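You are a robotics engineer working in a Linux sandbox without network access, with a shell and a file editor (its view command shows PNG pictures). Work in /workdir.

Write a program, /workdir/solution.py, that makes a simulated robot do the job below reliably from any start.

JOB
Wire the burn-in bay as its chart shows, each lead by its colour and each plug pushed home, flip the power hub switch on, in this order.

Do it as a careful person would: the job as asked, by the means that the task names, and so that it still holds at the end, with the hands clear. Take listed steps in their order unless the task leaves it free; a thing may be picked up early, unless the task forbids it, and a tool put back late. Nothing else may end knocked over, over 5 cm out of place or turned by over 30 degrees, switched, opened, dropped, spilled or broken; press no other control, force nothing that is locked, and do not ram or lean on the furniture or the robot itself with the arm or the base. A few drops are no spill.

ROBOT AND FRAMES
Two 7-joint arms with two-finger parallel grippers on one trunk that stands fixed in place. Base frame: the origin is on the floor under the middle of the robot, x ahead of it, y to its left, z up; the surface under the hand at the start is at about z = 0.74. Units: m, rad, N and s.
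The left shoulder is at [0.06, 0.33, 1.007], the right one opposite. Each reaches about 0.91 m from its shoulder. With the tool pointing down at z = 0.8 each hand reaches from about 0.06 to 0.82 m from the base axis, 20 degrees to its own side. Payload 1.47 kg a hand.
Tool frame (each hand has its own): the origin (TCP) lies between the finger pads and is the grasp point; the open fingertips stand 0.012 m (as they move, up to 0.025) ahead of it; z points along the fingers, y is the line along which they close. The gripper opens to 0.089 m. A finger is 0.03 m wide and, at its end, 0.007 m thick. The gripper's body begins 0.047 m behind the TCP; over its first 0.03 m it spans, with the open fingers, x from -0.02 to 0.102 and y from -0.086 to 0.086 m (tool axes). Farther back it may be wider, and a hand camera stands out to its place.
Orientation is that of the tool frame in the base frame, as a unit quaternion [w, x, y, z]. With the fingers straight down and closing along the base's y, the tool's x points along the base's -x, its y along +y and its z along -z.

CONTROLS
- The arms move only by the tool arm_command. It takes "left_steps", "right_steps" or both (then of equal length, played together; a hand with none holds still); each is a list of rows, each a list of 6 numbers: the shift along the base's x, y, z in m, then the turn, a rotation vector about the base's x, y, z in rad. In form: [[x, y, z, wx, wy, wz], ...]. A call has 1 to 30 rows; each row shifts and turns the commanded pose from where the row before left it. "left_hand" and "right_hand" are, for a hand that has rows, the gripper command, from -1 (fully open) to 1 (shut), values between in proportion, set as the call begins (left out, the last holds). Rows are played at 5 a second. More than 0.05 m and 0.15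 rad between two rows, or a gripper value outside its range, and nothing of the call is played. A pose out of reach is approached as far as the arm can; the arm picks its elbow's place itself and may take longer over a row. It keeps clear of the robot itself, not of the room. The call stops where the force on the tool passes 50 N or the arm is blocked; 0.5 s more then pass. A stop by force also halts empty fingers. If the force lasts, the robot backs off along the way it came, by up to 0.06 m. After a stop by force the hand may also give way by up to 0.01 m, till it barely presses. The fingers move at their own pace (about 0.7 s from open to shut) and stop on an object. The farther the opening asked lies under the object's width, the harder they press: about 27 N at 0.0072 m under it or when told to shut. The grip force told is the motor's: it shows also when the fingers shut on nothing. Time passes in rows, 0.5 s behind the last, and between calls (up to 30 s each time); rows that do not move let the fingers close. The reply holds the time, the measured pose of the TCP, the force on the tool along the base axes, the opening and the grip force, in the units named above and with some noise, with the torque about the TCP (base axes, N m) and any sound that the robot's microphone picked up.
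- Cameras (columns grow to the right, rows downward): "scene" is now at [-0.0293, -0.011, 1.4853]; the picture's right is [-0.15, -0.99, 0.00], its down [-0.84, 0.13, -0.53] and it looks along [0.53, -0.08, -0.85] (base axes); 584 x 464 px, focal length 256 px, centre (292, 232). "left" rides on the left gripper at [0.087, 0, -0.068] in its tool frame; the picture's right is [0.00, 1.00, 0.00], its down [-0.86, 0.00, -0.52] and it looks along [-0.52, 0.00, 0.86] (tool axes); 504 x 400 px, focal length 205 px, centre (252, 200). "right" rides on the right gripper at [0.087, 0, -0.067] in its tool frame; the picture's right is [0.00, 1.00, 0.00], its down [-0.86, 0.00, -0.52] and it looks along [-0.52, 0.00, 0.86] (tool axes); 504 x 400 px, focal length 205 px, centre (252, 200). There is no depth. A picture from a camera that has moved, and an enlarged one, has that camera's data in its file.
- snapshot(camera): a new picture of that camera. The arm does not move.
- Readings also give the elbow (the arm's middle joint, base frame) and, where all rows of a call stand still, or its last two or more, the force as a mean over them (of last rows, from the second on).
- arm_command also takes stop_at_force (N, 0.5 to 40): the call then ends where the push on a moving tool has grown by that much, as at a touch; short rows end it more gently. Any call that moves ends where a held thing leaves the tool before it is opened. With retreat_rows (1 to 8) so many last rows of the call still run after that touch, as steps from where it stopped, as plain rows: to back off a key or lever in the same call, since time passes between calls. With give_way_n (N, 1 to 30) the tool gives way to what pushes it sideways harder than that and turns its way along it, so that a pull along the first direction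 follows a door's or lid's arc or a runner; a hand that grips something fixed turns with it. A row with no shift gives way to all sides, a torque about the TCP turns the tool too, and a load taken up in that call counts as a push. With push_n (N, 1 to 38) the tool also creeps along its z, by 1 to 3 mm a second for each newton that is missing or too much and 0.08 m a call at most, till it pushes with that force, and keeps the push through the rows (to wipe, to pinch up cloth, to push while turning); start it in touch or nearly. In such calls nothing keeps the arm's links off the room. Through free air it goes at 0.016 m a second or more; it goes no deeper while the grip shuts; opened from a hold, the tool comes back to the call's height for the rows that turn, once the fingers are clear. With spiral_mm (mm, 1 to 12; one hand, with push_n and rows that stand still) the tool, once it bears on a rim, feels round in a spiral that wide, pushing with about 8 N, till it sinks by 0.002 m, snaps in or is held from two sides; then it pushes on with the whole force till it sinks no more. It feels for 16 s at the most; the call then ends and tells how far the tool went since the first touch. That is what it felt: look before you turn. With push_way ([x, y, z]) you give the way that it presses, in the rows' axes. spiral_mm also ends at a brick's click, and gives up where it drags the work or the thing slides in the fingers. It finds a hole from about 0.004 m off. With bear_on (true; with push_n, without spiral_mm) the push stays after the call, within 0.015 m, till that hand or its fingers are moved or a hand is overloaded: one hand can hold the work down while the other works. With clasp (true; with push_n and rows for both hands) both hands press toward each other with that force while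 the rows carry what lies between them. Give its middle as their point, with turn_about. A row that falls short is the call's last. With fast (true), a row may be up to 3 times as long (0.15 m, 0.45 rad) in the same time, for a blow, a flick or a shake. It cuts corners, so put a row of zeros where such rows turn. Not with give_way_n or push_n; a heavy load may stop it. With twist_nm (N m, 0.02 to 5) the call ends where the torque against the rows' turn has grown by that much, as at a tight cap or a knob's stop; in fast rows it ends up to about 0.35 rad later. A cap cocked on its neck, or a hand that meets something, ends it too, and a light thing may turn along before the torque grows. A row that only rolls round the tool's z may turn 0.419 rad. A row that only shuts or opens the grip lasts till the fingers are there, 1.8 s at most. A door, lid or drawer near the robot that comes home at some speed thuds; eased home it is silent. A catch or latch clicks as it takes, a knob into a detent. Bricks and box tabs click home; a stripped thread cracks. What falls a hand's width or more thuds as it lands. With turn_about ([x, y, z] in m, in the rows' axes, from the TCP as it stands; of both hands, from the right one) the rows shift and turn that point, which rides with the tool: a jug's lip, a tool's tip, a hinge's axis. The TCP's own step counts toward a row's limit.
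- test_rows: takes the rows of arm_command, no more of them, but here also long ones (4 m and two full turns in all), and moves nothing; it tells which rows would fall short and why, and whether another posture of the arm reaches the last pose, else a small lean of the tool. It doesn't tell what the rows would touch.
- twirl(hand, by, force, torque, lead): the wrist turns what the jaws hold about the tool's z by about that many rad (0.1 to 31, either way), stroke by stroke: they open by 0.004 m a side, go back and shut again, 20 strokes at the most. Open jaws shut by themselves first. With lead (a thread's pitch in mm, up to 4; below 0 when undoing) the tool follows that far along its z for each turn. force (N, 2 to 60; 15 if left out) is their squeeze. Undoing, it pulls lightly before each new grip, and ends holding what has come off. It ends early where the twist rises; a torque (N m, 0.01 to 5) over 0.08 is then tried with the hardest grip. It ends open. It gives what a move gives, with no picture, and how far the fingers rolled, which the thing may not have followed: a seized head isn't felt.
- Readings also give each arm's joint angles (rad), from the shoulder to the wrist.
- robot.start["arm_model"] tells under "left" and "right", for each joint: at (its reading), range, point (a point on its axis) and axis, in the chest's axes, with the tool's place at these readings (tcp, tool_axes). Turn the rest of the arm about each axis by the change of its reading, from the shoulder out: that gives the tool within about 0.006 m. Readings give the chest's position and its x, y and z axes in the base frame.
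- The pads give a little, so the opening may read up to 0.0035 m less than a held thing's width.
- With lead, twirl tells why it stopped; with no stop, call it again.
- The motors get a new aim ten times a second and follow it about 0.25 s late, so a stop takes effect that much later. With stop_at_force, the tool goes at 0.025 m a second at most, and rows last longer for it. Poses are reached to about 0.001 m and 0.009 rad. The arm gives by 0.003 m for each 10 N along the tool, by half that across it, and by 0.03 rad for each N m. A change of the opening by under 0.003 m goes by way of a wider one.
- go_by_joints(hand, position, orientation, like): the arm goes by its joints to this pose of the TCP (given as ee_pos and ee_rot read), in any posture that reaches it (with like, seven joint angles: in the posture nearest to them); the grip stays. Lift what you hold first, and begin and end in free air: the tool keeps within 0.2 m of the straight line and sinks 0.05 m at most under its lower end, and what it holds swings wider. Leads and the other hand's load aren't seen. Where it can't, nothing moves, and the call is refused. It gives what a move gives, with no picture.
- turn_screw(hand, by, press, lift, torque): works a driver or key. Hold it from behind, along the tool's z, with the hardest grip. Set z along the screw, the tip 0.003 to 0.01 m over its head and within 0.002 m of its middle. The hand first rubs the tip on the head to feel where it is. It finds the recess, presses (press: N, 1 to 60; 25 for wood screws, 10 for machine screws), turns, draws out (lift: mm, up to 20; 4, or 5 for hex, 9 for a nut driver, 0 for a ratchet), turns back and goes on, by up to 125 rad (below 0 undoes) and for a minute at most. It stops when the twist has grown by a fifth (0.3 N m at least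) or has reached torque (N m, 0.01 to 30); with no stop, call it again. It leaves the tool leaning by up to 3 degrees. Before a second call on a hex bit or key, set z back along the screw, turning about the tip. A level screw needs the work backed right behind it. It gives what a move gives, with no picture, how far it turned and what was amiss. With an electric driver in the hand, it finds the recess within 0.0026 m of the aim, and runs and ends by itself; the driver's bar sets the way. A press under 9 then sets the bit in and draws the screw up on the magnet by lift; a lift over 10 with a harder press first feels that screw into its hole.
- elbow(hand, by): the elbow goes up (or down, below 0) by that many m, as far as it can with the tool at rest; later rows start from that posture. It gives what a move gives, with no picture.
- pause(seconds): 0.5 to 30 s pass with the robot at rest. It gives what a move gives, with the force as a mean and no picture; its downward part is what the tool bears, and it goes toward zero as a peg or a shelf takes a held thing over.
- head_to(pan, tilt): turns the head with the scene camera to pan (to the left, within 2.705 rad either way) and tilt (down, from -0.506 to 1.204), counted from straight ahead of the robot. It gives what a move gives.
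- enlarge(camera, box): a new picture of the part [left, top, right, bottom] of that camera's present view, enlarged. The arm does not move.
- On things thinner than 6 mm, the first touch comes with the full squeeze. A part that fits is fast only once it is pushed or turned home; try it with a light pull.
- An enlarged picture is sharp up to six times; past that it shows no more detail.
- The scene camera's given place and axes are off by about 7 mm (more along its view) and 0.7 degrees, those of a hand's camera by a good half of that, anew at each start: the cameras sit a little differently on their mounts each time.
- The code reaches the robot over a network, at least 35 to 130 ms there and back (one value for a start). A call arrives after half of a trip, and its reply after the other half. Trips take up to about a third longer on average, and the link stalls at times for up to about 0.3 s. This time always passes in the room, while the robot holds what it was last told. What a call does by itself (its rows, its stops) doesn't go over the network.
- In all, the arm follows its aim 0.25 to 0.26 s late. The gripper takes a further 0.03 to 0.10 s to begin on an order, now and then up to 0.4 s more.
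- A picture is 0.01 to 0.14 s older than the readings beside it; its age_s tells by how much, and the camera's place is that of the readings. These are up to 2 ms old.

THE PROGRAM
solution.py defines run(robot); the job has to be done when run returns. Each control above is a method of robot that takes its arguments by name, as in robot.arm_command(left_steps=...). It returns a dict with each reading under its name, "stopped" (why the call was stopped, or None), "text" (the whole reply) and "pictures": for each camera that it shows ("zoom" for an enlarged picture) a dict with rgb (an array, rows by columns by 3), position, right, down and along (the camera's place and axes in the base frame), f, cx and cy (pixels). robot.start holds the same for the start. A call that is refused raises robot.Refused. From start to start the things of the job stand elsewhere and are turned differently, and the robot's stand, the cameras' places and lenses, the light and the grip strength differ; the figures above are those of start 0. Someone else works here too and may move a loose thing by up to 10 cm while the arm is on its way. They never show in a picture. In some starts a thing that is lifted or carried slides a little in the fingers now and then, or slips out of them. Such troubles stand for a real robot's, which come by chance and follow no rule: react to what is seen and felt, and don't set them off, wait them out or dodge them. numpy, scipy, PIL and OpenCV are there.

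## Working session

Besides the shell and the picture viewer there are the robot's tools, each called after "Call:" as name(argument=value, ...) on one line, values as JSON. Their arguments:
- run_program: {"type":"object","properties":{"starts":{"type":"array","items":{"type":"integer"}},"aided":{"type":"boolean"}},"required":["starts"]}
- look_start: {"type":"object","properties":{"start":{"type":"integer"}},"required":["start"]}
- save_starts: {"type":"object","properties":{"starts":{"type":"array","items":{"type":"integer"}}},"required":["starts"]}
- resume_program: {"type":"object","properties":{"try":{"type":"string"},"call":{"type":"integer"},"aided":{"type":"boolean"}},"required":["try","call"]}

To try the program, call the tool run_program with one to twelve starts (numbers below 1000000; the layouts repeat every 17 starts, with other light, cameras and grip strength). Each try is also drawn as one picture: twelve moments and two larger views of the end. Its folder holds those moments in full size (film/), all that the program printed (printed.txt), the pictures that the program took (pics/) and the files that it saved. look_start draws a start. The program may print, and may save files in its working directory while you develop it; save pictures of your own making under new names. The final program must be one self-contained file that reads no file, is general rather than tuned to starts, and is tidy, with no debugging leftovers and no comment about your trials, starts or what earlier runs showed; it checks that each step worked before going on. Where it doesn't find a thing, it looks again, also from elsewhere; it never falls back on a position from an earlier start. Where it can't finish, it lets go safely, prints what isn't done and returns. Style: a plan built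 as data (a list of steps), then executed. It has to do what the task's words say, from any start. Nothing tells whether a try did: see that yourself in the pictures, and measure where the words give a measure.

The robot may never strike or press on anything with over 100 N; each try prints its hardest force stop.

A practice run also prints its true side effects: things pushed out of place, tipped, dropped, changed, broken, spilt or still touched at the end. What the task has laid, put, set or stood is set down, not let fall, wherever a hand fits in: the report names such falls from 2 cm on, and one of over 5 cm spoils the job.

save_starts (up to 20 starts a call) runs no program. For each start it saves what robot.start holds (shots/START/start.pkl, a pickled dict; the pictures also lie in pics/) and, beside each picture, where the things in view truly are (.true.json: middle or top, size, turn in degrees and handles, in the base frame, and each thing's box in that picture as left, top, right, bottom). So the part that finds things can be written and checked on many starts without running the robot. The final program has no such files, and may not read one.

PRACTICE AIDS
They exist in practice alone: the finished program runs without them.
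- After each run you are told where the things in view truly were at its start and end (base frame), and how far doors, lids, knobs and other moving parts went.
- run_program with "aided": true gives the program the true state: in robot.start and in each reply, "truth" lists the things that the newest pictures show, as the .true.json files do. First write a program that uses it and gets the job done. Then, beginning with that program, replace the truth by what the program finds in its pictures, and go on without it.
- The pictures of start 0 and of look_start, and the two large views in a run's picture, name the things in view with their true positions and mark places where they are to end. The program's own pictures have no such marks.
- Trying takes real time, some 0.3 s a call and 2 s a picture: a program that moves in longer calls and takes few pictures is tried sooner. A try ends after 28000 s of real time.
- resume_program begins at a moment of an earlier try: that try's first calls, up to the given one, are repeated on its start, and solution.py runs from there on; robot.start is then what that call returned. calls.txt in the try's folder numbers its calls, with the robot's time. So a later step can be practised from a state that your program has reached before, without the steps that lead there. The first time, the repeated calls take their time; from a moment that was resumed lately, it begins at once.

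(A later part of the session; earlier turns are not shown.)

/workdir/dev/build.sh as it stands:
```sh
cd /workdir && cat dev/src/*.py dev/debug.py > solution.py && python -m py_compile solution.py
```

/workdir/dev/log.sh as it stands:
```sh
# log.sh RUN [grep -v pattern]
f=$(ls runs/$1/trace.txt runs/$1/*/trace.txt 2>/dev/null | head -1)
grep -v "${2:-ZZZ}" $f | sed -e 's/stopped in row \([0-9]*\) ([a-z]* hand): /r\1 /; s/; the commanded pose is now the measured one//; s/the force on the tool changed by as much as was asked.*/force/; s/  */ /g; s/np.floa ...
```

```bash
cd /workdir && sed -n 420,640p dev/src/d_job.py
```

```text
                cost = (np.linalg.norm(goal.origin - start.origin) + 0.1 * abs(swing)
                        + 4 * bench.values(clutter, end.out([[-BODY / 2, 0, 0]]))[0]
                        + 5 * max(0.0, least - np.linalg.norm(end.origin - plug.origin))
                        + 5 * max(0.0, reach + pinch.length - self.cable_length(colour))
                        + 3 * max(0.0, abs(depth + 0.18) - 0.09) + 3 * max(0.0, abs(along - 0.12) - 0.29)
                        + 0.03 * abs(wrap(end.yaw - self.bay.yaw)) + 0.1 * self.setbacks_at(end.origin))
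                options.append((cost, goal, end))
        best = [(cost + 0.3 * (not any(self.can_fetch(other, end, socket, 0.05)
                                       for other in self.arms for socket in sockets)), goal)
                for cost, goal, end in sorted(options, key=lambda option: option[0])[:60]
                if self.stance(goal, 0.02, leans=[0.0])]
        return min(best, key=lambda option: option[0])[1] if best else None

    def pinch_cable(self, colour, pinch):
        """Measures the cable from over it and closes the fingers on it."""
        arm, options = pinch.arm, []
        self.setbacks.append(pinch.frame.origin)
        self.hover(arm, pinch.frame.origin, pinch.frame.yaw, 0.016)
        close = self.look_down(arm, pinch.frame, (-0.04, 0.04), (-0.05, 0.05))
        for offset, opening in product(np.arange(-0.012, 0.0121, 0.001), (0.014, 0.022)):
            grip = shifted(pinch.frame, 0, offset)
            held = close.area(close.masks[colour], grip, (-0.012, 0.012), (-0.003, 0.003))
            hand = self.stance(grip, opening, AT_CABLE, CABLE_LEANS)
            if hand and held > 40:
                options.append((5 * close.under_fingers(close.any, grip, 0.0, opening) - held
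                                + 1000 * (opening + abs(offset)), hand, opening))
        if not options:
            raise Trouble("the cable is not where it was")
        self.land(arm, *min(options, key=lambda option: option[0])[1:])
        arm.move(gap=0.0, rest=4)
        trace("pinch", arm.gap, arm.hand.origin, np.degrees(arm.angles[2]), min(o[0] for o in options))
        if not 0.002 < arm.gap < CABLE + 0.0015:
            raise Trouble("the fingers do not hold the cable alone")

    def tow(self, bench, colour, plug, sockets, least=0.0):
        """Takes a plug into the open by its cable: lifted clear and laid down trailing, or dragged.

        With a least length, that much of the lead is drawn out from under what lies over it.
        """
        for pinch in self.pinches(bench, colour, plug, least)[:8]:
            goal = self.laying_place(bench, colour, plug, sockets, pinch, max(least, 0.04))
            if goal:
                break
        else:
            raise Trouble("the cable offers no hold")
        arm, start = pinch.arm, pinch.frame
        trace("tow", pinch.length, pinch.lifted, self.bay.into(start.origin), np.degrees(start.yaw), arm.side, self.bay.into(goal.origin), np.degrees(goal.yaw))
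        self.pinch_cable(colour, pinch)
        lift = 0.9 * pinch.length if pinch.lifted else 0.03
        toward = start.into(plug.origin) * [1, 1, 0] if pinch.lifted else np.zeros(3)
        angles = np.array([arm.angles[0] + wrap(goal.yaw - start.yaw), 0, 0])
        route = [(self.over(arm.place, GRIP_HEIGHT + lift), arm.angles)]
        route += [(self.over(goal.out(ahead * toward), GRIP_HEIGHT + share * lift), angles)
                  for ahead, share in ((0.5, 1.0), (0.15, 0.55))]
        onward = [(self.over(goal.origin, height), angles) for height in (GRIP_HEIGHT + 0.002, TRAVEL_HEIGHT)]
        if arm.follow(route, onward, step=0.01, stop_at_force=SNAG_FORCE):
            arm.move(*onward[0], step=0.006, stop_at_force=SNAG_FORCE)

    # ------------------------------------------------------------------------ wiring a lead

    def cable_length(self, colour):
        first, second = self.wiring[colour]
        return abs(first.along - second.along) + LEAD_SLACK

    def anchors(self, colour):
        return [socket for socket, seated in self.seated.items() if seated == colour]

    def stranded(self, colour, twin, socket):
        """Whether a plug would stay too near the devices once the other end is in this socket."""
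        span = np.linalg.norm(shifted(self.home(socket), -STAND_OFF).origin - twin.origin)
        return span < 0.75 * self.cable_length(colour) and not self.stance(shifted(twin, -GRIP_BACK), 0.024)

    def barriers(self, colour, socket):
        """The wired leads that this lead has to cross over on the way out to a socket of its own."""
        def inside(other, end):
            return min(s.along for s in self.wiring[other]) < end.along < max(s.along for s in self.wiring[other])

        return [other for other in set(self.seated.values()) - {colour}
                if not inside(other, socket) and any(inside(other, end) for end in self.wiring[colour])]

    def plug_in(self, colour, sockets, bench, plugs):
        """Seats one more plug of a lead, or else makes one easier to get at."""
        shape = SHAPES[sockets[0].kind]
        plug, socket, arm = self.choose(bench, colour, plugs, sockets, shape)
        setbacks = self.setbacks_at(plug.origin)
        trace(colour, len(plugs), self.bay.into(plug.origin), np.degrees(plug.yaw), socket.name, arm.side, setbacks)
        for _, twin in plugs[:len(sockets)]:
            if twin is not plug and len(sockets) > 1 and self.lifts < 2 and self.stranded(colour, twin, socket):
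                self.lifts += 1
                return self.tow(bench, colour, twin, sockets)
        self.setbacks.append(plug.origin)
        if setbacks % 2 == 0 and self.can_fetch(arm, plug, socket, shape.width):
            close, seen = self.look_closely(arm, colour, shape, plug)
            grip = self.plan_grip(close, shape, seen)
            crossed = max(close.crossing(set(HUES) - {colour}, colour, shape, seen, 0.0),
                          close.crossing(self.barriers(colour, socket), colour, shape, seen, 0.07))
            trace("seen", seen.origin, np.degrees(seen.yaw), grip and np.array([grip[1], grip[0].origin[2] - self.level, np.degrees(angles_of(grip[0].axes)[2])]), crossed)
            if crossed and self.draws < 2:
                self.draws += 1
                return self.tow(bench, colour, plug, sockets, crossed + 0.02)
            if grip and arm.reaches(grip[0].origin, grip[0].yaw):
                return self.fetch(arm, colour, shape, seen, socket, grip)
        return self.tow(bench, colour, plug, sockets)

    def wire(self, colour):
        self.setbacks, self.lifts, self.draws = [], 0, 0
        for _ in range(TRIES):
            empty = [socket for socket in self.wiring[colour] if socket not in self.seated]
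            bench, plugs = self.find_plugs(colour, SHAPES[empty[0].kind]) if empty else (None, [])
            if not plugs:
                return
            try:
                self.plug_in(colour, empty, bench, plugs)
            except Trouble as trouble:
                print(f"{colour} lead: {trouble}")
            for arm in self.arms:
                self.put_down(arm)

    def plug_at(self, socket):
        """The frame of a socket's plug, counted from its home; None if it is not in the socket."""
        home = self.home(socket)
        picture = self.rig.close_up("scene", home.out(box_corners((-0.05, 0.01), (-0.03, 0.03), [0])))
        seen, filled = fit_plug(picture, self.seated[socket], SHAPES[socket.kind], home,
                                (0.004, 0.002, 0.0002, 0.15, 0.02))
        trace("check", socket.name, home.into(seen.origin) * 1000, np.degrees((home.inverse() @ seen).yaw), filled)
        return home.inverse() @ seen if filled > 0.6 else None

    def press_in(self, socket, loose):
        """Takes hold of a plug that has come partly out and pushes it home again."""
        shape, home = SHAPES[socket.kind], self.home(socket)
        held = [-GRIP_BACK, 0, GRIP_HEIGHT - shape.height / 2]
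        grip = (home @ Frame(loose.origin, turn(loose.yaw))).out(held)
        arm = min(self.arms, key=lambda arm: np.linalg.norm(grip - arm.shoulder))
        self.hover(arm, grip, home.yaw + loose.yaw, shape.width + 0.012)
        if arm.move(grip, step=0.004, stop_at_force=4):
            arm.move(gap=0.0, rest=4)
            arm.move(shifted(home, loose.origin[0]).out(held), [home.yaw, 0, 0], step=0.001, stop_at_force=10)
            arm.move(shifted(home, 0.008).out(held), step=0.001, stop_at_force=18)
            self.release(arm, shape)
        self.clear_hands()

    def check_wiring(self):
        """Looks at every plug, and puts right those that are not home."""
        pressed = set()
        for repairs_left in (3, 2, 1, 0):
            self.clear_hands()
            plugs = {socket: self.plug_at(socket) for socket in self.seated}
            self.seated = {socket: self.seated[socket] for socket, plug in plugs.items() if plug}
            loose = [socket for socket in self.seated
                     if max(-plugs[socket].origin[0] / 0.0012, abs(plugs[socket].yaw) / 0.12)
                     > (1.7 if socket in pressed else 1.0)]
            faulty = [colour for colour, ends in self.wiring.items()
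                      if any(socket in loose or socket not in self.seated for socket in ends)]
            if not faulty:
                return
            if repairs_left:
                for socket in loose:
                    self.press_in(socket, plugs[socket])
                    pressed.add(socket)
                for colour in faulty:
                    self.wire(colour)
        raise Trouble(f"not every plug is home ({', '.join(faulty)})")

    # --------------------------------------------------------------------------- the switch

    def knob_shift(self):
        """How far the red knob stands from OFF toward ON."""
        knob = Frame(self.bay.out(KNOB_OFF), self.bay.axes)
        picture = self.rig.close_up("scene", knob.out(box_corners((-0.03, 0.03), (-0.05, 0.04), [0])))
        ys = np.arange(-0.035, 0.02, 0.0005)
        red = picture.sample(plane_grid(knob, [0, 1, 0], [1, 0, 0], ys, np.arange(-0.015, 0.015, 0.0005)),
                             Colours(picture).lead("red")).sum(0)
        trace("knob", red.sum(), -red @ ys / red.sum())
        if red.sum() < 200:
            raise Trouble("the knob is not in sight")
        return -red @ ys / red.sum()

    def switch_on(self):
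        arm, shift = self.rig.arms["right"], self.knob_shift()
        for force in (8, 15, 25):
            beside = KNOB_OFF + [0, (KNOB_THICKNESS + FINGER_WIDTH) / 2, FINGER_REACH - 0.004]
            start = self.bay.out(beside + [0, 0.008 - shift, 0])
            self.hover(arm, start, self.bay.yaw - np.pi / 2, 0.0)
            if arm.move(start, step=0.004, stop_at_force=5):
                arm.move(self.bay.out(beside - [0, KNOB_TRAVEL + 0.003, 0]), step=0.002, stop_at_force=force)
                trace("switch", self.bay.into(arm.hand.origin) - beside, self.rig.sounds[-2:], arm.read("wrist_force"))
                arm.shift(self.bay.axes[:, 1] * 0.005)
            self.clear_hands()
            shift = self.knob_shift()
            if shift > KNOB_TRAVEL - 0.003:
                return
        raise Trouble("the knob does not go to ON")


Step = namedtuple("Step", "name action arguments")
PLAN = [
    Step("find the bay", Job.find_bay, ()),
    Step("read the chart", Job.read_wiring, ()),
    *[Step(f"calibrate the {side} camera", Job.calibrate, (side,)) for side in ("right", "left")],
    Step("feel the bench's height", Job.feel_bench, ()),
    *[Step(f"wire the {colour} lead", Job.wire, (colour,)) for colour in HUES],
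    Step("check that every plug is home", Job.check_wiring, ()),
    Step("switch the power hub on", Job.switch_on, ()),
]


def run(robot):
    job = Job(robot)
    for index, step in enumerate(PLAN):
        try:
            step.action(job, *step.arguments)
        except Trouble as trouble:
            print(f"Stopped: {trouble}. Not done: {'; '.join(s.name for s in PLAN[index:])}.")
            break
    else:
        print("The bay is wired and the power hub is on.")
    job.clear_hands()
```

```bash
cd /workdir && cat dev/src/c_see.py; cat dev/debug.py; cat dev/brief.sh
```

```text
# ------------------------------------------------------------------------------- the chart

def panel_corners(pixels):
    """The lower left and lower right corner of a filled quadrilateral, and its height."""
    hull = cv2.convexHull(pixels.astype(np.float32))
    corners = cv2.approxPolyDP(hull, 0.04 * cv2.arcLength(hull, True), True)[:, 0]
    if len(corners) != 4:
        return None
    corners = corners[np.argsort(corners[:, 1])]
    left, right = sorted(corners[2:], key=lambda corner: corner[0])
    return left, right, corners[2:].mean(0) - corners[:2].mean(0)


def assign_crossings(crossings):
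    """Matches the places where lines leave the drawn devices to the sockets above them.

    Places are in widths of the blue panel from its middle; the drawing is to scale.
    """
    places = np.array([place for place, _ in crossings])
    drawn = np.array([BLUE_BOX["along"] - socket.along for socket in SOCKETS]) / CHART_PANEL_WIDTH
    fits = []
    for choice in combinations(range(len(SOCKETS)), len(crossings)):
        x, t = np.r_[drawn[list(choice)], -0.5, 0.5], np.r_[places, -0.5, 0.5]
        terms = np.stack([x, np.ones_like(x), x * t], 1)
        fits.append((np.abs(terms @ np.linalg.lstsq(terms, t, rcond=None)[0] - t).max(), choice))
    miss, choice = min(fits)
    wiring = {}
    for index, (_, colour) in zip(choice, crossings):
        wiring.setdefault(colour, []).append(SOCKETS[index])
    if miss < 0.06 and all(a.kind == b.kind for a, b in wiring.values()):
        return tuple((colour, tuple(wiring[colour])) for colour in HUES if colour in wiring)
    return None


def read_chart(picture):
    """Reads (colour, its two sockets) for each lead from the chart's drawing, or None."""
    colours = Colours(picture)
    lines = {colour: colours.lead(colour) for colour in HUES}
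    for pixels in blobs(colours.blue(), 600)[:4]:
        panel = panel_corners(pixels)
        if panel is None:
            continue
        left, right, down = panel
        places, votes = np.arange(-2.4, 3.0, 0.004), []
        for below, slope in product((0.08, 0.12, 0.16), (-0.02, 0.0, 0.02)):
            scan = ((left + right) / 2 + np.outer(places, right - left)
                    + np.outer(below + slope * places, down))
            crossings = []
            for colour, line in lines.items():
                labels, count = ndimage.label(ndimage.map_coordinates(line, scan.T[::-1], order=1) > 0.5)
                runs = [places[labels == i + 1] for i in range(count)]
                crossings += [(run.mean(), colour) for run in runs if 0.02 < np.ptp(run) < 0.15]
            if sorted(colour for _, colour in crossings) == sorted(2 * list(HUES)):
                votes.append(assign_crossings(sorted(crossings)))
        votes = Counter(vote for vote in votes if vote).most_common(1)
        if votes and votes[0][1] >= 3:
            return votes[0][0]
    return None


# ----------------------------------------------------------------------- a plug's outline

def ring(x, half_width, half_height, rounding):
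    """Points around a cross-section with rounded corners."""
    angles = np.arange(16) * np.pi / 8 + np.pi / 16
    y = np.sign(np.cos(angles)) * (half_width - rounding) + 1.015 * rounding * np.cos(angles)
    z = np.sign(np.sin(angles)) * (half_height - rounding) + 1.015 * rounding * np.sin(angles)
    return np.stack([np.full(16, x), y, z], 1)


def plug_parts(shape):
    """The corner points of a plug's body, boot and metal tip, each a convex solid."""
    a, b, c, d = shape.width / 2, shape.height / 2, shape.tip_width / 2, shape.tip_height / 2
    if shape.round:
        body = [ring(x, r, r, r) for x, r in ((0, a - 0.0005), (-0.0005, a), (0.002 - BODY, a),
                                              (-BODY, a - 0.002))]
    else:
        body = [ring(x, a - e, b - e, 0.0012 - e)
                for x, e in ((0, 0.0008), (-0.0008, 0), (0.0008 - BODY, 0), (-BODY, 0.0008))]
    boot = [ring(x, r, r, r) for x, r in ((-BODY, 0.0035), (-BODY - BOOT, 0.0024))]
    tip = [ring(x, c, d, d if shape.round else 0.0002) for x in (0, shape.tip - 0.002)]
    return [np.concatenate(part) for part in (body, boot, tip)]


def outside_by(pixels, corners):
    """How far each pixel lies outside the convex hull of some corners (below 0: inside)."""
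    hull = corners[cv2.convexHull(corners.astype(np.float32), returnPoints=False)[:, 0]]
    edges = np.roll(hull, -1, 0) - hull
    normals = edges[:, ::-1] * [1, -1] / (np.linalg.norm(edges, axis=1, keepdims=True) + 1e-9)
    return (pixels @ normals.T - np.sum(hull * normals, 1)).max(1)


def coverage(colours, colour):
    """How much of each pixel shows a lead's colour, whatever the shading."""
    chroma = colours.chroma * colours.belongs(colour)
    nearby = cv2.dilate(cv2.blur(chroma, (3, 3)), np.ones((5, 5)))
    lit = ramp(chroma / (nearby + 1), 0.2, 0.8) * cv2.dilate(colours.lead(colour), np.ones((3, 3)))
    shaded = (ramp(colours.hue_distance(HUES[colour]), 35, 28) * ramp(colours.saturation, 0.85, 0.93)
              * ramp(colours.chroma, 10, 16) * (colours.chroma <= DIM_CHROMA))
    return np.maximum(lit, shaded)


def fit_plug(picture, colour, shape, guess, spreads, hidden=()):
    """Fits the outline of a plug's body to its colour in a picture, from coarse to fine.

    The spreads (x, y, z, yaw, pitch) tell how far it may be from the guessed frame. Returns
    the frame and the share of the outline that the colour fills. Left out are the hidden
    boxes, other leads, the boot, and the metal tip, which mirrors the colour.
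    """
    distance = picture.frame.into(guess.origin)[2]
    parts, colours, per_metre = plug_parts(shape), Colours(picture, distance), picture.f / distance
    cover = coverage(colours, colour)
    spreads, pivot = np.r_[spreads, 0.15], np.array([-GRIP_BACK, 0, 0])
    foreign = np.max([colours.lead(other) for other in HUES if other != colour], 0) * (colours.chroma > DIM_CHROMA)
    usable = 1 - cv2.dilate(cv2.morphologyEx(foreign, cv2.MORPH_OPEN, np.ones((5, 5))), np.ones((3, 3)))
    for corners in hidden:
        picture.blank(usable, corners)
    tip_in_front = guess.into(picture.frame.origin)[0] > 0

    def frame_at(x):
        axes = turn(x[3], x[4])
        return guess @ Frame(x[:3] + pivot - axes @ pivot, axes)

    def outside(x, pixels, part):
        return outside_by(pixels, picture.project(frame_at(x).out(part * [1, 1 + x[5], 1]))) / per_metre

    x = np.zeros(6)
    for softness in (0.002, 0.001, 0.0005, 0.0003):
        blur = max(0.3, 0.4 * softness * per_metre)
        corners = picture.project(frame_at(x).out(parts[0]))
        margin, stride = 4 * softness * per_metre + 3, max(1, int(blur * 1.5))
        low = np.clip(corners.min(0) - margin, 0, picture.size).astype(int)
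        high = np.clip(corners.max(0) + margin, 0, picture.size).astype(int)
        pixels = np.mgrid[low[0]:high[0]:stride, low[1]:high[1]:stride].reshape(2, -1).T
        body, boot, tip = [outside(x, pixels, part) for part in parts]
        pixels = pixels[(body < 3 * softness + 1 / per_metre) & (boot > 0.0003)
                        & ((tip > 0.0003) | ~tip_in_front) & (usable[pixels[:, 1], pixels[:, 0]] > 0.5)]
        if len(pixels) < 30:
            return guess, 0.0
        values = cv2.GaussianBlur(cover, (0, 0), blur)[pixels[:, 1], pixels[:, 0]]

        def misfit(scaled):
            edge = outside(scaled * spreads, pixels, parts[0]) / np.hypot(0.5 * softness, 1 / per_metre)
            return np.r_[(0.5 - 0.5 * np.tanh(edge) - values) * 40 / np.sqrt(len(pixels)), scaled]

        x = least_squares(misfit, x / spreads + 1e-2, diff_step=1e-3, max_nfev=12, ftol=1e-4).x * spreads
    inside = outside(x, pixels, parts[0]) < -softness
    plain = inside.sum() * stride ** 2 > 0.15 * BODY * shape.width * per_metre ** 2 and x[5] > -0.2
    return frame_at(x), values[inside].mean() if plain else 0.0


# ------------------------------------------------------------------- the leads on the bench

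def box_corners(x, y, z):
    return np.array(list(product(x, y, z)), float)


def seated_solid(socket):
    return (-BODY - BOOT, 0.0), (socket.along - 0.011, socket.along + 0.011), (-0.008, 0.008)


@lru_cache(maxsize=None)
def plug_pattern(yaw):
    """Weights, at 1 mm a cell, for a plug seen from above: body filled, tip bare, cable behind."""
    u, v = np.meshgrid(np.arange(-32, 33), np.arange(-32, 33))
    x, y = u * np.cos(yaw) + v * np.sin(yaw), np.abs(v * np.cos(yaw) - u * np.sin(yaw))
    zones = [((np.abs(x) < 13) & (y < 5.5), 1.0), ((x > 17) & (x < 25) & (y < 5), -0.5),
             ((x < -16) & (x > -30) & (y < 1.6), 0.25), ((np.abs(x) < 13) & (y > 10) & (y < 13), -0.15),
             ((x < -18) & (x > -26) & (y > 5) & (y < 8), -0.2)]
    return sum(zone * weight / zone.sum() for zone, weight in zones).astype(np.float32)


class BenchMap:
    """What one picture shows of the leads, as seen from straight above at 1 mm a cell."""

    CELL = 0.001

    def __init__(self, picture, bay, seated):
        self.picture, self.bay = picture, bay
        self.level = bay.origin[2] - SOCKET_HEIGHT
        self.frame = Frame(bay.out([BENCH_X[0], BENCH_Y[0], 0.005 - SOCKET_HEIGHT]), bay.axes)
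        points = plane_grid(self.frame, [1, 0, 0], [0, 1, 0],
                            *[np.arange(0, high - low, self.CELL) for low, high in (BENCH_X, BENCH_Y)])
        colours = Colours(picture, 1.1 * (picture.frame.origin[2] - self.level))
        open_bench = np.ones(picture.rgb.shape[:2], np.float32)
        for solid in DEVICES + [seated_solid(socket) for socket in seated]:
            picture.blank(open_bench, bay.out(box_corners(*solid)))
        bench_value = np.median(colours.value[(colours.saturation < 0.25) & (colours.value > 40)])
        not_wood = open_bench * ramp(cv2.dilate(colours.value, np.ones((3, 3))) / bench_value, 0.5, 0.62)
        picture.blank(not_wood, bay.out(box_corners(*BOARD)))
        self.masks = {colour: picture.sample(points, colours.lead(colour)
                                             * (not_wood if is_warm(colour) else open_bench))
                      for colour in HUES}
        self.any = np.max(list(self.masks.values()), 0)
        self.bulk = cv2.morphologyEx(self.any, cv2.MORPH_OPEN, cv2.getStructuringElement(cv2.MORPH_ELLIPSE, (9, 9)))

    def values(self, layer, points):
        cells = self.frame.into(points)[..., :2] / self.CELL
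        return ndimage.map_coordinates(layer, [cells[..., 1], cells[..., 0]], order=1)

    def area(self, layer, frame, xs, ys):
        """The area of a layer within a rectangle of some frame, in square mm."""
        points = plane_grid(frame, [1, 0, 0], [0, 1, 0], np.arange(*xs, self.CELL), np.arange(*ys, self.CELL))
        return float(self.values(layer, points).sum())

    def under_fingers(self, layer, grip, width, opening):
        """The area of a layer on which the fingers would land when taking a thing this wide."""
        inner, outer = max(opening / 2 - 0.001, width / 2 + 0.002), opening / 2 + FINGER_THICKNESS + 0.001
        return sum(self.area(layer, grip, (-FINGER_WIDTH / 2 - 0.002, FINGER_WIDTH / 2 + 0.002), ys)
                   for ys in ((inner, outer), (-outer, -inner)))

    def others(self, colour):
        return np.max([mask for name, mask in self.masks.items() if name != colour], 0)

    def crossing(self, others, colour, shape, plug, length):
        """How far behind its tip these other leads last lie over a plug or this much of its cable."""
        points = np.r_[plug.out(np.outer(np.arange(shape.tip / 2, -BODY - BOOT, -TRACE_STEP), [1, 0, 0])),
                       self.trace(colour, plug)[:int(length / TRACE_STEP)]]
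        points = np.linspace(points[:-1], points[1:], 4, endpoint=False, axis=1).reshape(-1, 3)
        bare = self.values(cv2.dilate(self.masks[colour], np.ones((2, 2))), points) < 0.3
        hits = [np.flatnonzero(bare & (self.values(self.masks[other], points) > 0.7)) for other in others]
        return max([hit[-1] * TRACE_STEP / 4 for hit in hits if len(hit) >= 2], default=0.0)

    def plugs(self, colour, shape):
        """The score and the frame of what may be loose plugs of one colour, the plainest first."""
        mask = self.masks[colour]
        bridged = cv2.morphologyEx(mask, cv2.MORPH_CLOSE, np.ones((9, 9))) * cv2.dilate(self.others(colour), np.ones((3, 3)))
        mask = np.maximum(mask, bridged)
        candidates = []
        for cells in blobs(cv2.blur(mask, (11, 11)) > 0.62, 25):
            candidates += self.best_plugs(mask, cells)
        found = []
        for score, cell, yaw in sorted(candidates, key=lambda candidate: -candidate[0]):
            axes = self.frame.axes @ turn(yaw)
            middle = self.frame.out(np.r_[cell * self.CELL, shape.height / 2 - 0.005])
            offsets = [np.abs(other.into(middle)[:2] + [BODY / 2, 0]) for _, other in found]
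            if score > PLUG_SCORE and all(dx > 0.03 or dy > 0.009 for dx, dy in offsets):
                found.append((score, Frame(middle + axes[:, 0] * BODY / 2, axes)))
        return found

    @staticmethod
    def best_plugs(mask, cells):
        """The score, cell and yaw of the best matches of a plug around some cells."""
        low = cells.min(0) - 4
        high = cells.max(0) + 5
        patch = np.pad(mask, 40)[low[1] + 8:high[1] + 72, low[0] + 8:high[0] + 72]
        yaws = np.arange(72) * np.pi / 36
        scores = [cv2.matchTemplate(patch, plug_pattern(yaw), cv2.TM_CCORR) for yaw in yaws]
        best, which = np.max(scores, 0), np.argmax(scores, 0)
        peaks = np.argwhere(best == ndimage.maximum_filter(best, 7))
        return [(best[row, column], low + [column, row], yaws[which[row, column]]) for row, column in peaks]

    def trace(self, colour, plug):
        """Follows a cable from its plug's boot; returns points on it, a step apart."""
        boot, yaw = self.picture.project(plug.out([-BODY - BOOT, 0, 0])), plug.yaw + np.pi
        point = self.picture.on_level(boot, self.frame.origin[2]) - [0, 0, 0.005 - CABLE / 2]
        layer = cv2.GaussianBlur(np.maximum(self.masks[colour], 0.4 * self.any), (0, 0), 1.2)
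        bends, reach = np.linspace(-0.7, 0.7, 29), np.arange(0.003, 0.0131, 0.002)
        points, lost = [], 0
        while len(points) < 200 and lost < 5:
            ways = np.array([heading(yaw + bend) for bend in bends])
            support = self.values(layer, point + ways[:, None] * reach[:, None]).mean(1)
            best = np.argmax(support - 0.25 * bends ** 2)
            yaw, point = yaw + bends[best], point + TRACE_STEP * ways[best]
            lost = 0 if self.values(self.any, point[None])[0] > 0.3 else lost + 1
            points.append(point)
        return np.array(points[:len(points) - lost]).reshape(-1, 3)




import time as _time, builtins as _b
np.set_printoptions(precision=3, suppress=True, linewidth=200)
_T0=_time.time();_N=[0,0.0];_F=open('trace.txt','w')
def trace(*a):
    _b.print(f"[{_N[0]} {_time.time()-_T0:.0f}s]",*[round(float(x),4) if isinstance(x,(float,np.floating)) else x for x in a],file=_F,flush=True)
def print(*a):
    trace('PRINT',*a)
    if 'lead:' not in a[0]: _b.print(*a)
_call=Rig.call
def _c(self,control,**k):
    r=_call(self,control,**k);_N[0]+=1
    if r.get('stopped') and 'stop_at_force' not in k:
        if 'it sank' not in r['stopped']: trace('STOPPED',control,r['stopped'])
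    elif r.get('stopped') and k['stop_at_force'] not in (6,): trace('stop',k['stop_at_force'],r['stopped'][:90])
    for l in r.get('text','').splitlines():
        if ('heard' in l and 'snap' not in l) or 'leant' in l or 'short' in l: trace('TEXT',l[:200])
    if 'right_elbow' in r and r['right_elbow'][1]<-0.345 and _N[0]>2: trace('ELBOW',control,np.array(r['right_elbow']),np.array(r['right_ee_pos']))
    if 'truth' in r and control in('enlarge',) and k['camera']!='scene':
        a=self.arms[k['camera']]
        for o in r['truth']:
            if o['name'].endswith('plug') and np.linalg.norm((np.array(o['centre'])-a.hand.origin)[:2])<0.02:
                tip={'p':.009,'y':.013,'g':.013}.get(o['name'][0],.01);y=np.radians(o['yaw']+90)
                sh=np.array(o['centre'])+heading(y)*(0.038-tip)/2
                trace('  true',o['name'],sh,round(np.degrees(wrap(y))),o['tilt'],'in hand',a.hand.into(sh)*1000)
    return r
Rig.call=_c
_fb=Job.feel_bench
def _f(self):
    _fb(self)
    trace('bay',np.r_[self.bay.origin,self.bay.yaw]*1000)
    for k,v in self.rig.errors.items(): trace('calib',k,v*1000)
PLAN=[s._replace(action=_f) if s.action is _fb else s for s in PLAN]
# brief.sh RUN : only the decisions and the troubles
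sh dev/log.sh $1 "touch\| check \| true \| hold \|grasped\|calib\|pushed.*True\|seen.* 0.0$\|knob\|click\|level\|bay \|stop 3 \|switch \[\|stop 8 .*force\|is wired" | sed -e 's/ -0.03[0-9]*\]/]/g; s/computer //; s/network //; s/power //; s/drive //; s/PRINT //'
```

```bash
cd /workdir && cat dev/src/b_bay.py
```

```text
# ---------------------------------------------------------------------------------- colour

def is_warm(colour):
    """Whether wood and lamplight come near this lead's hue."""
    return HUES[colour] < 60


class Colours:
    """Hue, chroma and saturation of a picture, balanced on its greys."""

    def __init__(self, picture, distance=0.8):
        self.glow = np.ones((2 * int(GLOW_REACH * picture.f / distance) + 3,) * 2)
        image = cv2.GaussianBlur(picture.rgb.astype(np.float32), (0, 0), 0.7)
        pixels = image[::4, ::4].reshape(-1, 3)
        top = pixels.max(1)
        greys = pixels[(top - pixels.min(1) < 0.3 * top) & (top > 50) & (top < 250)]
        if len(greys) > 200:
            image = image / np.median(greys / greys.mean(1, keepdims=True), 0)
        self.hue, self.saturation, self.value = cv2.split(cv2.cvtColor(image, cv2.COLOR_RGB2HSV))
        self.chroma = self.saturation * self.value

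    def hue_distance(self, hue):
        return np.abs((self.hue - hue + 180) % 360 - 180)

    def blue(self):
        return (self.hue_distance(BLUE_HUE) < 18) & (self.saturation > 0.5) & (self.chroma > 25)

    def belongs(self, colour):
        """How surely each pixel's hue is that of this lead rather than of anything else."""
        others = [hue for name, hue in HUES.items() if name != colour] + [BLUE_HUE]
        own = self.hue_distance(HUES[colour])
        rival = np.min([self.hue_distance(hue) for hue in others], 0)
        return ramp(rival - own, -3, 3) * ramp(own, 32, 22)

    def lead(self, colour):
        """How surely each pixel shows a lead: plain, in deep shade or under a sheen; not its glow."""
        gain = 1.0 if is_warm(colour) else 1.4
        belongs = self.belongs(colour)
        vivid = ramp(gain * self.saturation, 0.2, 0.36) * ramp(gain * self.chroma, 10, 24)
        strongest = cv2.dilate(self.chroma * vivid * belongs, self.glow)
        strength = self.chroma / (strongest + 1)
        plain = vivid * np.maximum(ramp(strength, 0.24, 0.4), ramp(self.saturation, 0.8, 0.92))
        sheen = ramp(strength, 0.45, 0.6) * ramp(gain * strongest, 28, 36) * ramp(self.saturation, 0.1, 0.16)
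        return belongs * np.maximum(plain, sheen)


def blobs(mask, least):
    """The pixel coordinates of each connected part of a mask, the largest first."""
    count, labels, stats, _ = cv2.connectedComponentsWithStats(mask.astype(np.uint8))
    order = sorted(range(1, count), key=lambda i: -stats[i, cv2.CC_STAT_AREA])
    return [np.argwhere(labels == i)[:, ::-1] for i in order if stats[i, cv2.CC_STAT_AREA] >= least]


# --------------------------------------------------------------------------------- the bay

def plane_grid(frame, along_u, along_v, columns, rows):
    """A grid of points around a frame's origin, for looking at a plane square on."""
    u, v = np.meshgrid(columns, rows)
    return frame.out(u[..., None] * np.array(along_u) + v[..., None] * np.array(along_v))


def socket_place(socket):
    return np.array([0.0, socket.along, 0.0])


def socket_outline(kind, scale):
    """Each pixel's distance from a socket's outline, and its offsets from the middle."""
    u, v = np.meshgrid(*[np.arange(-int(r / scale), int(r / scale) + 1) for r in (0.0105, 0.008)])
    a, b = SOCKET_HALF_SIZE[kind]
    if kind == "power":
        return np.hypot(u, v) * scale - a, u, v
    return np.maximum(np.abs(u) * scale - a, np.abs(v) * scale - b), u, v


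def socket_scores(face, kind, scale):
    """The share of each patch's contrast that a socket's mouth and rim explain."""
    distance = socket_outline(kind, scale)[0]
    basis = np.stack([np.ones(distance.size), np.tanh(distance / 0.0007).ravel(),
                      np.exp(-(distance / 0.0008) ** 2).ravel()], 1)
    patterns = np.linalg.qr(basis)[0].T.reshape(3, *distance.shape).astype(np.float32)
    mean = cv2.blur(face, distance.shape[::-1])
    variance = np.maximum(cv2.blur(face * face, distance.shape[::-1]) - mean * mean, 0)
    explained = sum(cv2.filter2D(face, -1, pattern) ** 2 for pattern in patterns[1:])
    return explained / distance.size / (variance + 4.0)


def front_view(picture, bay, middle, half_width, half_height, scale):
    """A grey picture of the devices' front plane and the points in space that it shows."""
    steps = [np.arange(-int(h / scale), int(h / scale) + 1) * scale for h in (half_width, half_height)]
    points = plane_grid(Frame(bay.out(middle), bay.axes), [0, -1, 0], [0, 0, -1], *steps)
    return picture.sample(points).astype(np.float32).mean(2), points


def match_socket_row(picture, bay, depths, sideways, upward):
    """Searches for the whole row of sockets; returns the bay as this picture shows it."""
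    scale, middle, best = 0.0006, 0.11, (0.0, bay)
    reach = int(sideways / scale)
    for depth in depths:
        face, points = front_view(picture, bay, [depth, middle, 0], 0.3 + sideways, upward, scale)
        scores = {kind: ndimage.maximum_filter(socket_scores(face, kind, scale), 3) ** 2
                  for kind in SOCKET_HALF_SIZE}
        for slope in (-0.024, -0.012, 0.0, 0.012, 0.024):
            total = 0.0
            for socket in SOCKETS:
                column = face.shape[1] // 2 + int(round((middle - socket.along) / scale))
                window = scores[socket.kind][:, column - reach:column + reach + 1]
                total = total + np.roll(window, int(round(slope * (socket.along - middle) / scale)), 0)
            row, column = np.unravel_index(np.argmax(total), total.shape)
            if total[row, column] > best[0]:
                origin = points[row, face.shape[1] // 2 - reach + column] - middle * bay.axes[:, 1]
                axes = bay.axes @ turn(roll=slope)
                origin = origin + middle * (bay.axes[:, 1] - axes[:, 1])
                best = (total[row, column], Frame(origin, axes))
    return best


def find_sockets(picture, bay, slack):
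    """The pixel of each socket that is plainly seen near its expected place."""
    scale, found = 0.00025, []
    for socket in SOCKETS:
        face, points = front_view(picture, bay, socket_place(socket), 0.012 + slack, 0.01 + slack, scale)
        if not picture.shows(points[::len(points) - 1, ::points.shape[1] - 1], -6).all():
            continue
        scores = socket_scores(face, socket.kind, scale)[40:-40, 48:-48]
        row, column = np.unravel_index(np.argmax(scores), scores.shape)
        if scores[row, column] < 0.6:
            continue
        distance, u, v = socket_outline(socket.kind, scale)
        u, v, face = u[distance < 0.0018], v[distance < 0.0018], cv2.GaussianBlur(face, (0, 0), 1.0)

        def lopsidedness(x):
            return (ndimage.map_coordinates(face, [x[1] + v, x[0] + u], order=1)
                    - ndimage.map_coordinates(face, [x[1] - v, x[0] - u], order=1) - x[2] * u - x[3] * v)

        x = least_squares(lopsidedness, [column + 48.0, row + 40.0, 0, 0], diff_step=1e-3).x
        place = points[0, 0] + x[0] * (points[0, 1] - points[0, 0]) + x[1] * (points[1, 0] - points[0, 0])
        found.append((socket_place(socket), picture.project(place)))
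    return found


def bay_guesses(picture):
    """Rough frames of the bay, from every blue thing of the network switch's size."""
    level = BENCH_GUESS + SOCKET_HEIGHT
    for pixels in blobs(cv2.morphologyEx(picture_blue(picture), cv2.MORPH_CLOSE, np.ones((3, 3))), 150):
        points = picture.on_level(pixels, level)[:, :2]
        corners = cv2.boxPoints(cv2.minAreaRect(points.astype(np.float32)))
        sides = [corners[1] - corners[0], corners[2] - corners[1]]
        side = max(sides, key=lambda s: abs(s[1]))
        if 0.8 < np.linalg.norm(side) / BLUE_BOX["width"] < 1.3:
            axes = turn(np.arctan(-side[0] / side[1]))
            local = points @ axes[:2, :2]
            front = np.percentile(local[:, 0], 1) + 0.016
            yield Frame(axes @ [front, np.median(local[:, 1]) - BLUE_BOX["along"], level], axes)


def picture_blue(picture):
    return Colours(picture).blue().astype(np.uint8)


def adjust(sightings, bay, errors, bench):
    """Fits the bay's place and the cameras' mount errors to the sighted sockets.

    The bench is given as its height and that height's spread.
    """
    cameras = sorted(errors)
    spread = np.array([0.006] * 3 + [0.012] * 3)

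    def unpack(x):
        return Frame(x[:3], turn(x[3])), dict(zip(cameras, x[4:].reshape(-1, 6)))

    def misses(x):
        frame, fitted = unpack(x)
        for picture, found in sightings:
            places, pixels = map(np.array, zip(*found))
            view = picture.corrected(fitted[picture.camera])
            distance = np.linalg.norm(frame.out(places) - view.frame.origin, axis=1, keepdims=True)
            yield (view.project(frame.out(places)) - pixels) * distance / view.f

    def misfit(x):
        weights = [1e3 if picture.camera == "scene" else 5e3 for picture, _ in sightings]
        return np.concatenate([m.ravel() * w for m, w in zip(misses(x), weights)]
                              + [(x[4:].reshape(-1, 6) / spread).ravel() * 0.5,
                                 [(x[2] - SOCKET_HEIGHT - bench[0]) / bench[1]]])

    start = np.r_[bay.origin, bay.yaw, np.concatenate([errors[name] for name in cameras])]
    rough = least_squares(misfit, start, x_scale=0.01).x
    x = least_squares(misfit, rough, x_scale=0.01, loss="soft_l1").x
    return (*unpack(x), [np.median(np.linalg.norm(m, axis=1)) for m in misses(x)])
```

```bash
cd /workdir && sh dev/build.sh && timeout 300 python dev/t_elbow4.py 2>&1 | tail -20
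```

```text
[ 0.29 -0.12] d 0.31 yaw 1.2 0.645 0.02 -0.345 11 174 []
[ 0.28 -0.07] d 0.34 yaw -0.3 0.545 -0.05 -0.346 11 132 []
[ 0.25 -0.05] d 0.34 yaw 2.2 0.645 -0.05 -0.355 11 174 []
[ 0.22 -0.03] d 0.34 yaw 2.5 0.545 -0.351 -0.364 11 216 [array([-0.33, -0.33]), array([-0.35, -0.3 ])]
[ 0.48 -0.38] d 0.42 yaw -0.1 0.595 -0.218 -0.343 29 144 [array([-0.34, -0.31])]
[-0.364 -0.345 -0.336 -0.322] [-0.173 -0.062 -0.039] 48 [[ 0.     0.     0.     0.007  0.023]
 [-0.021 -0.004  0.     0.     0.   ]] 0.2069631830851237 [-0.488 -0.323  0.4    1.958  0.124  1.483 -0.118] [ 0.028 -0.29   1.3  ]
Counter({(np.float64(-0.5), np.float64(-0.3), np.float64(0.4)): 120})
```

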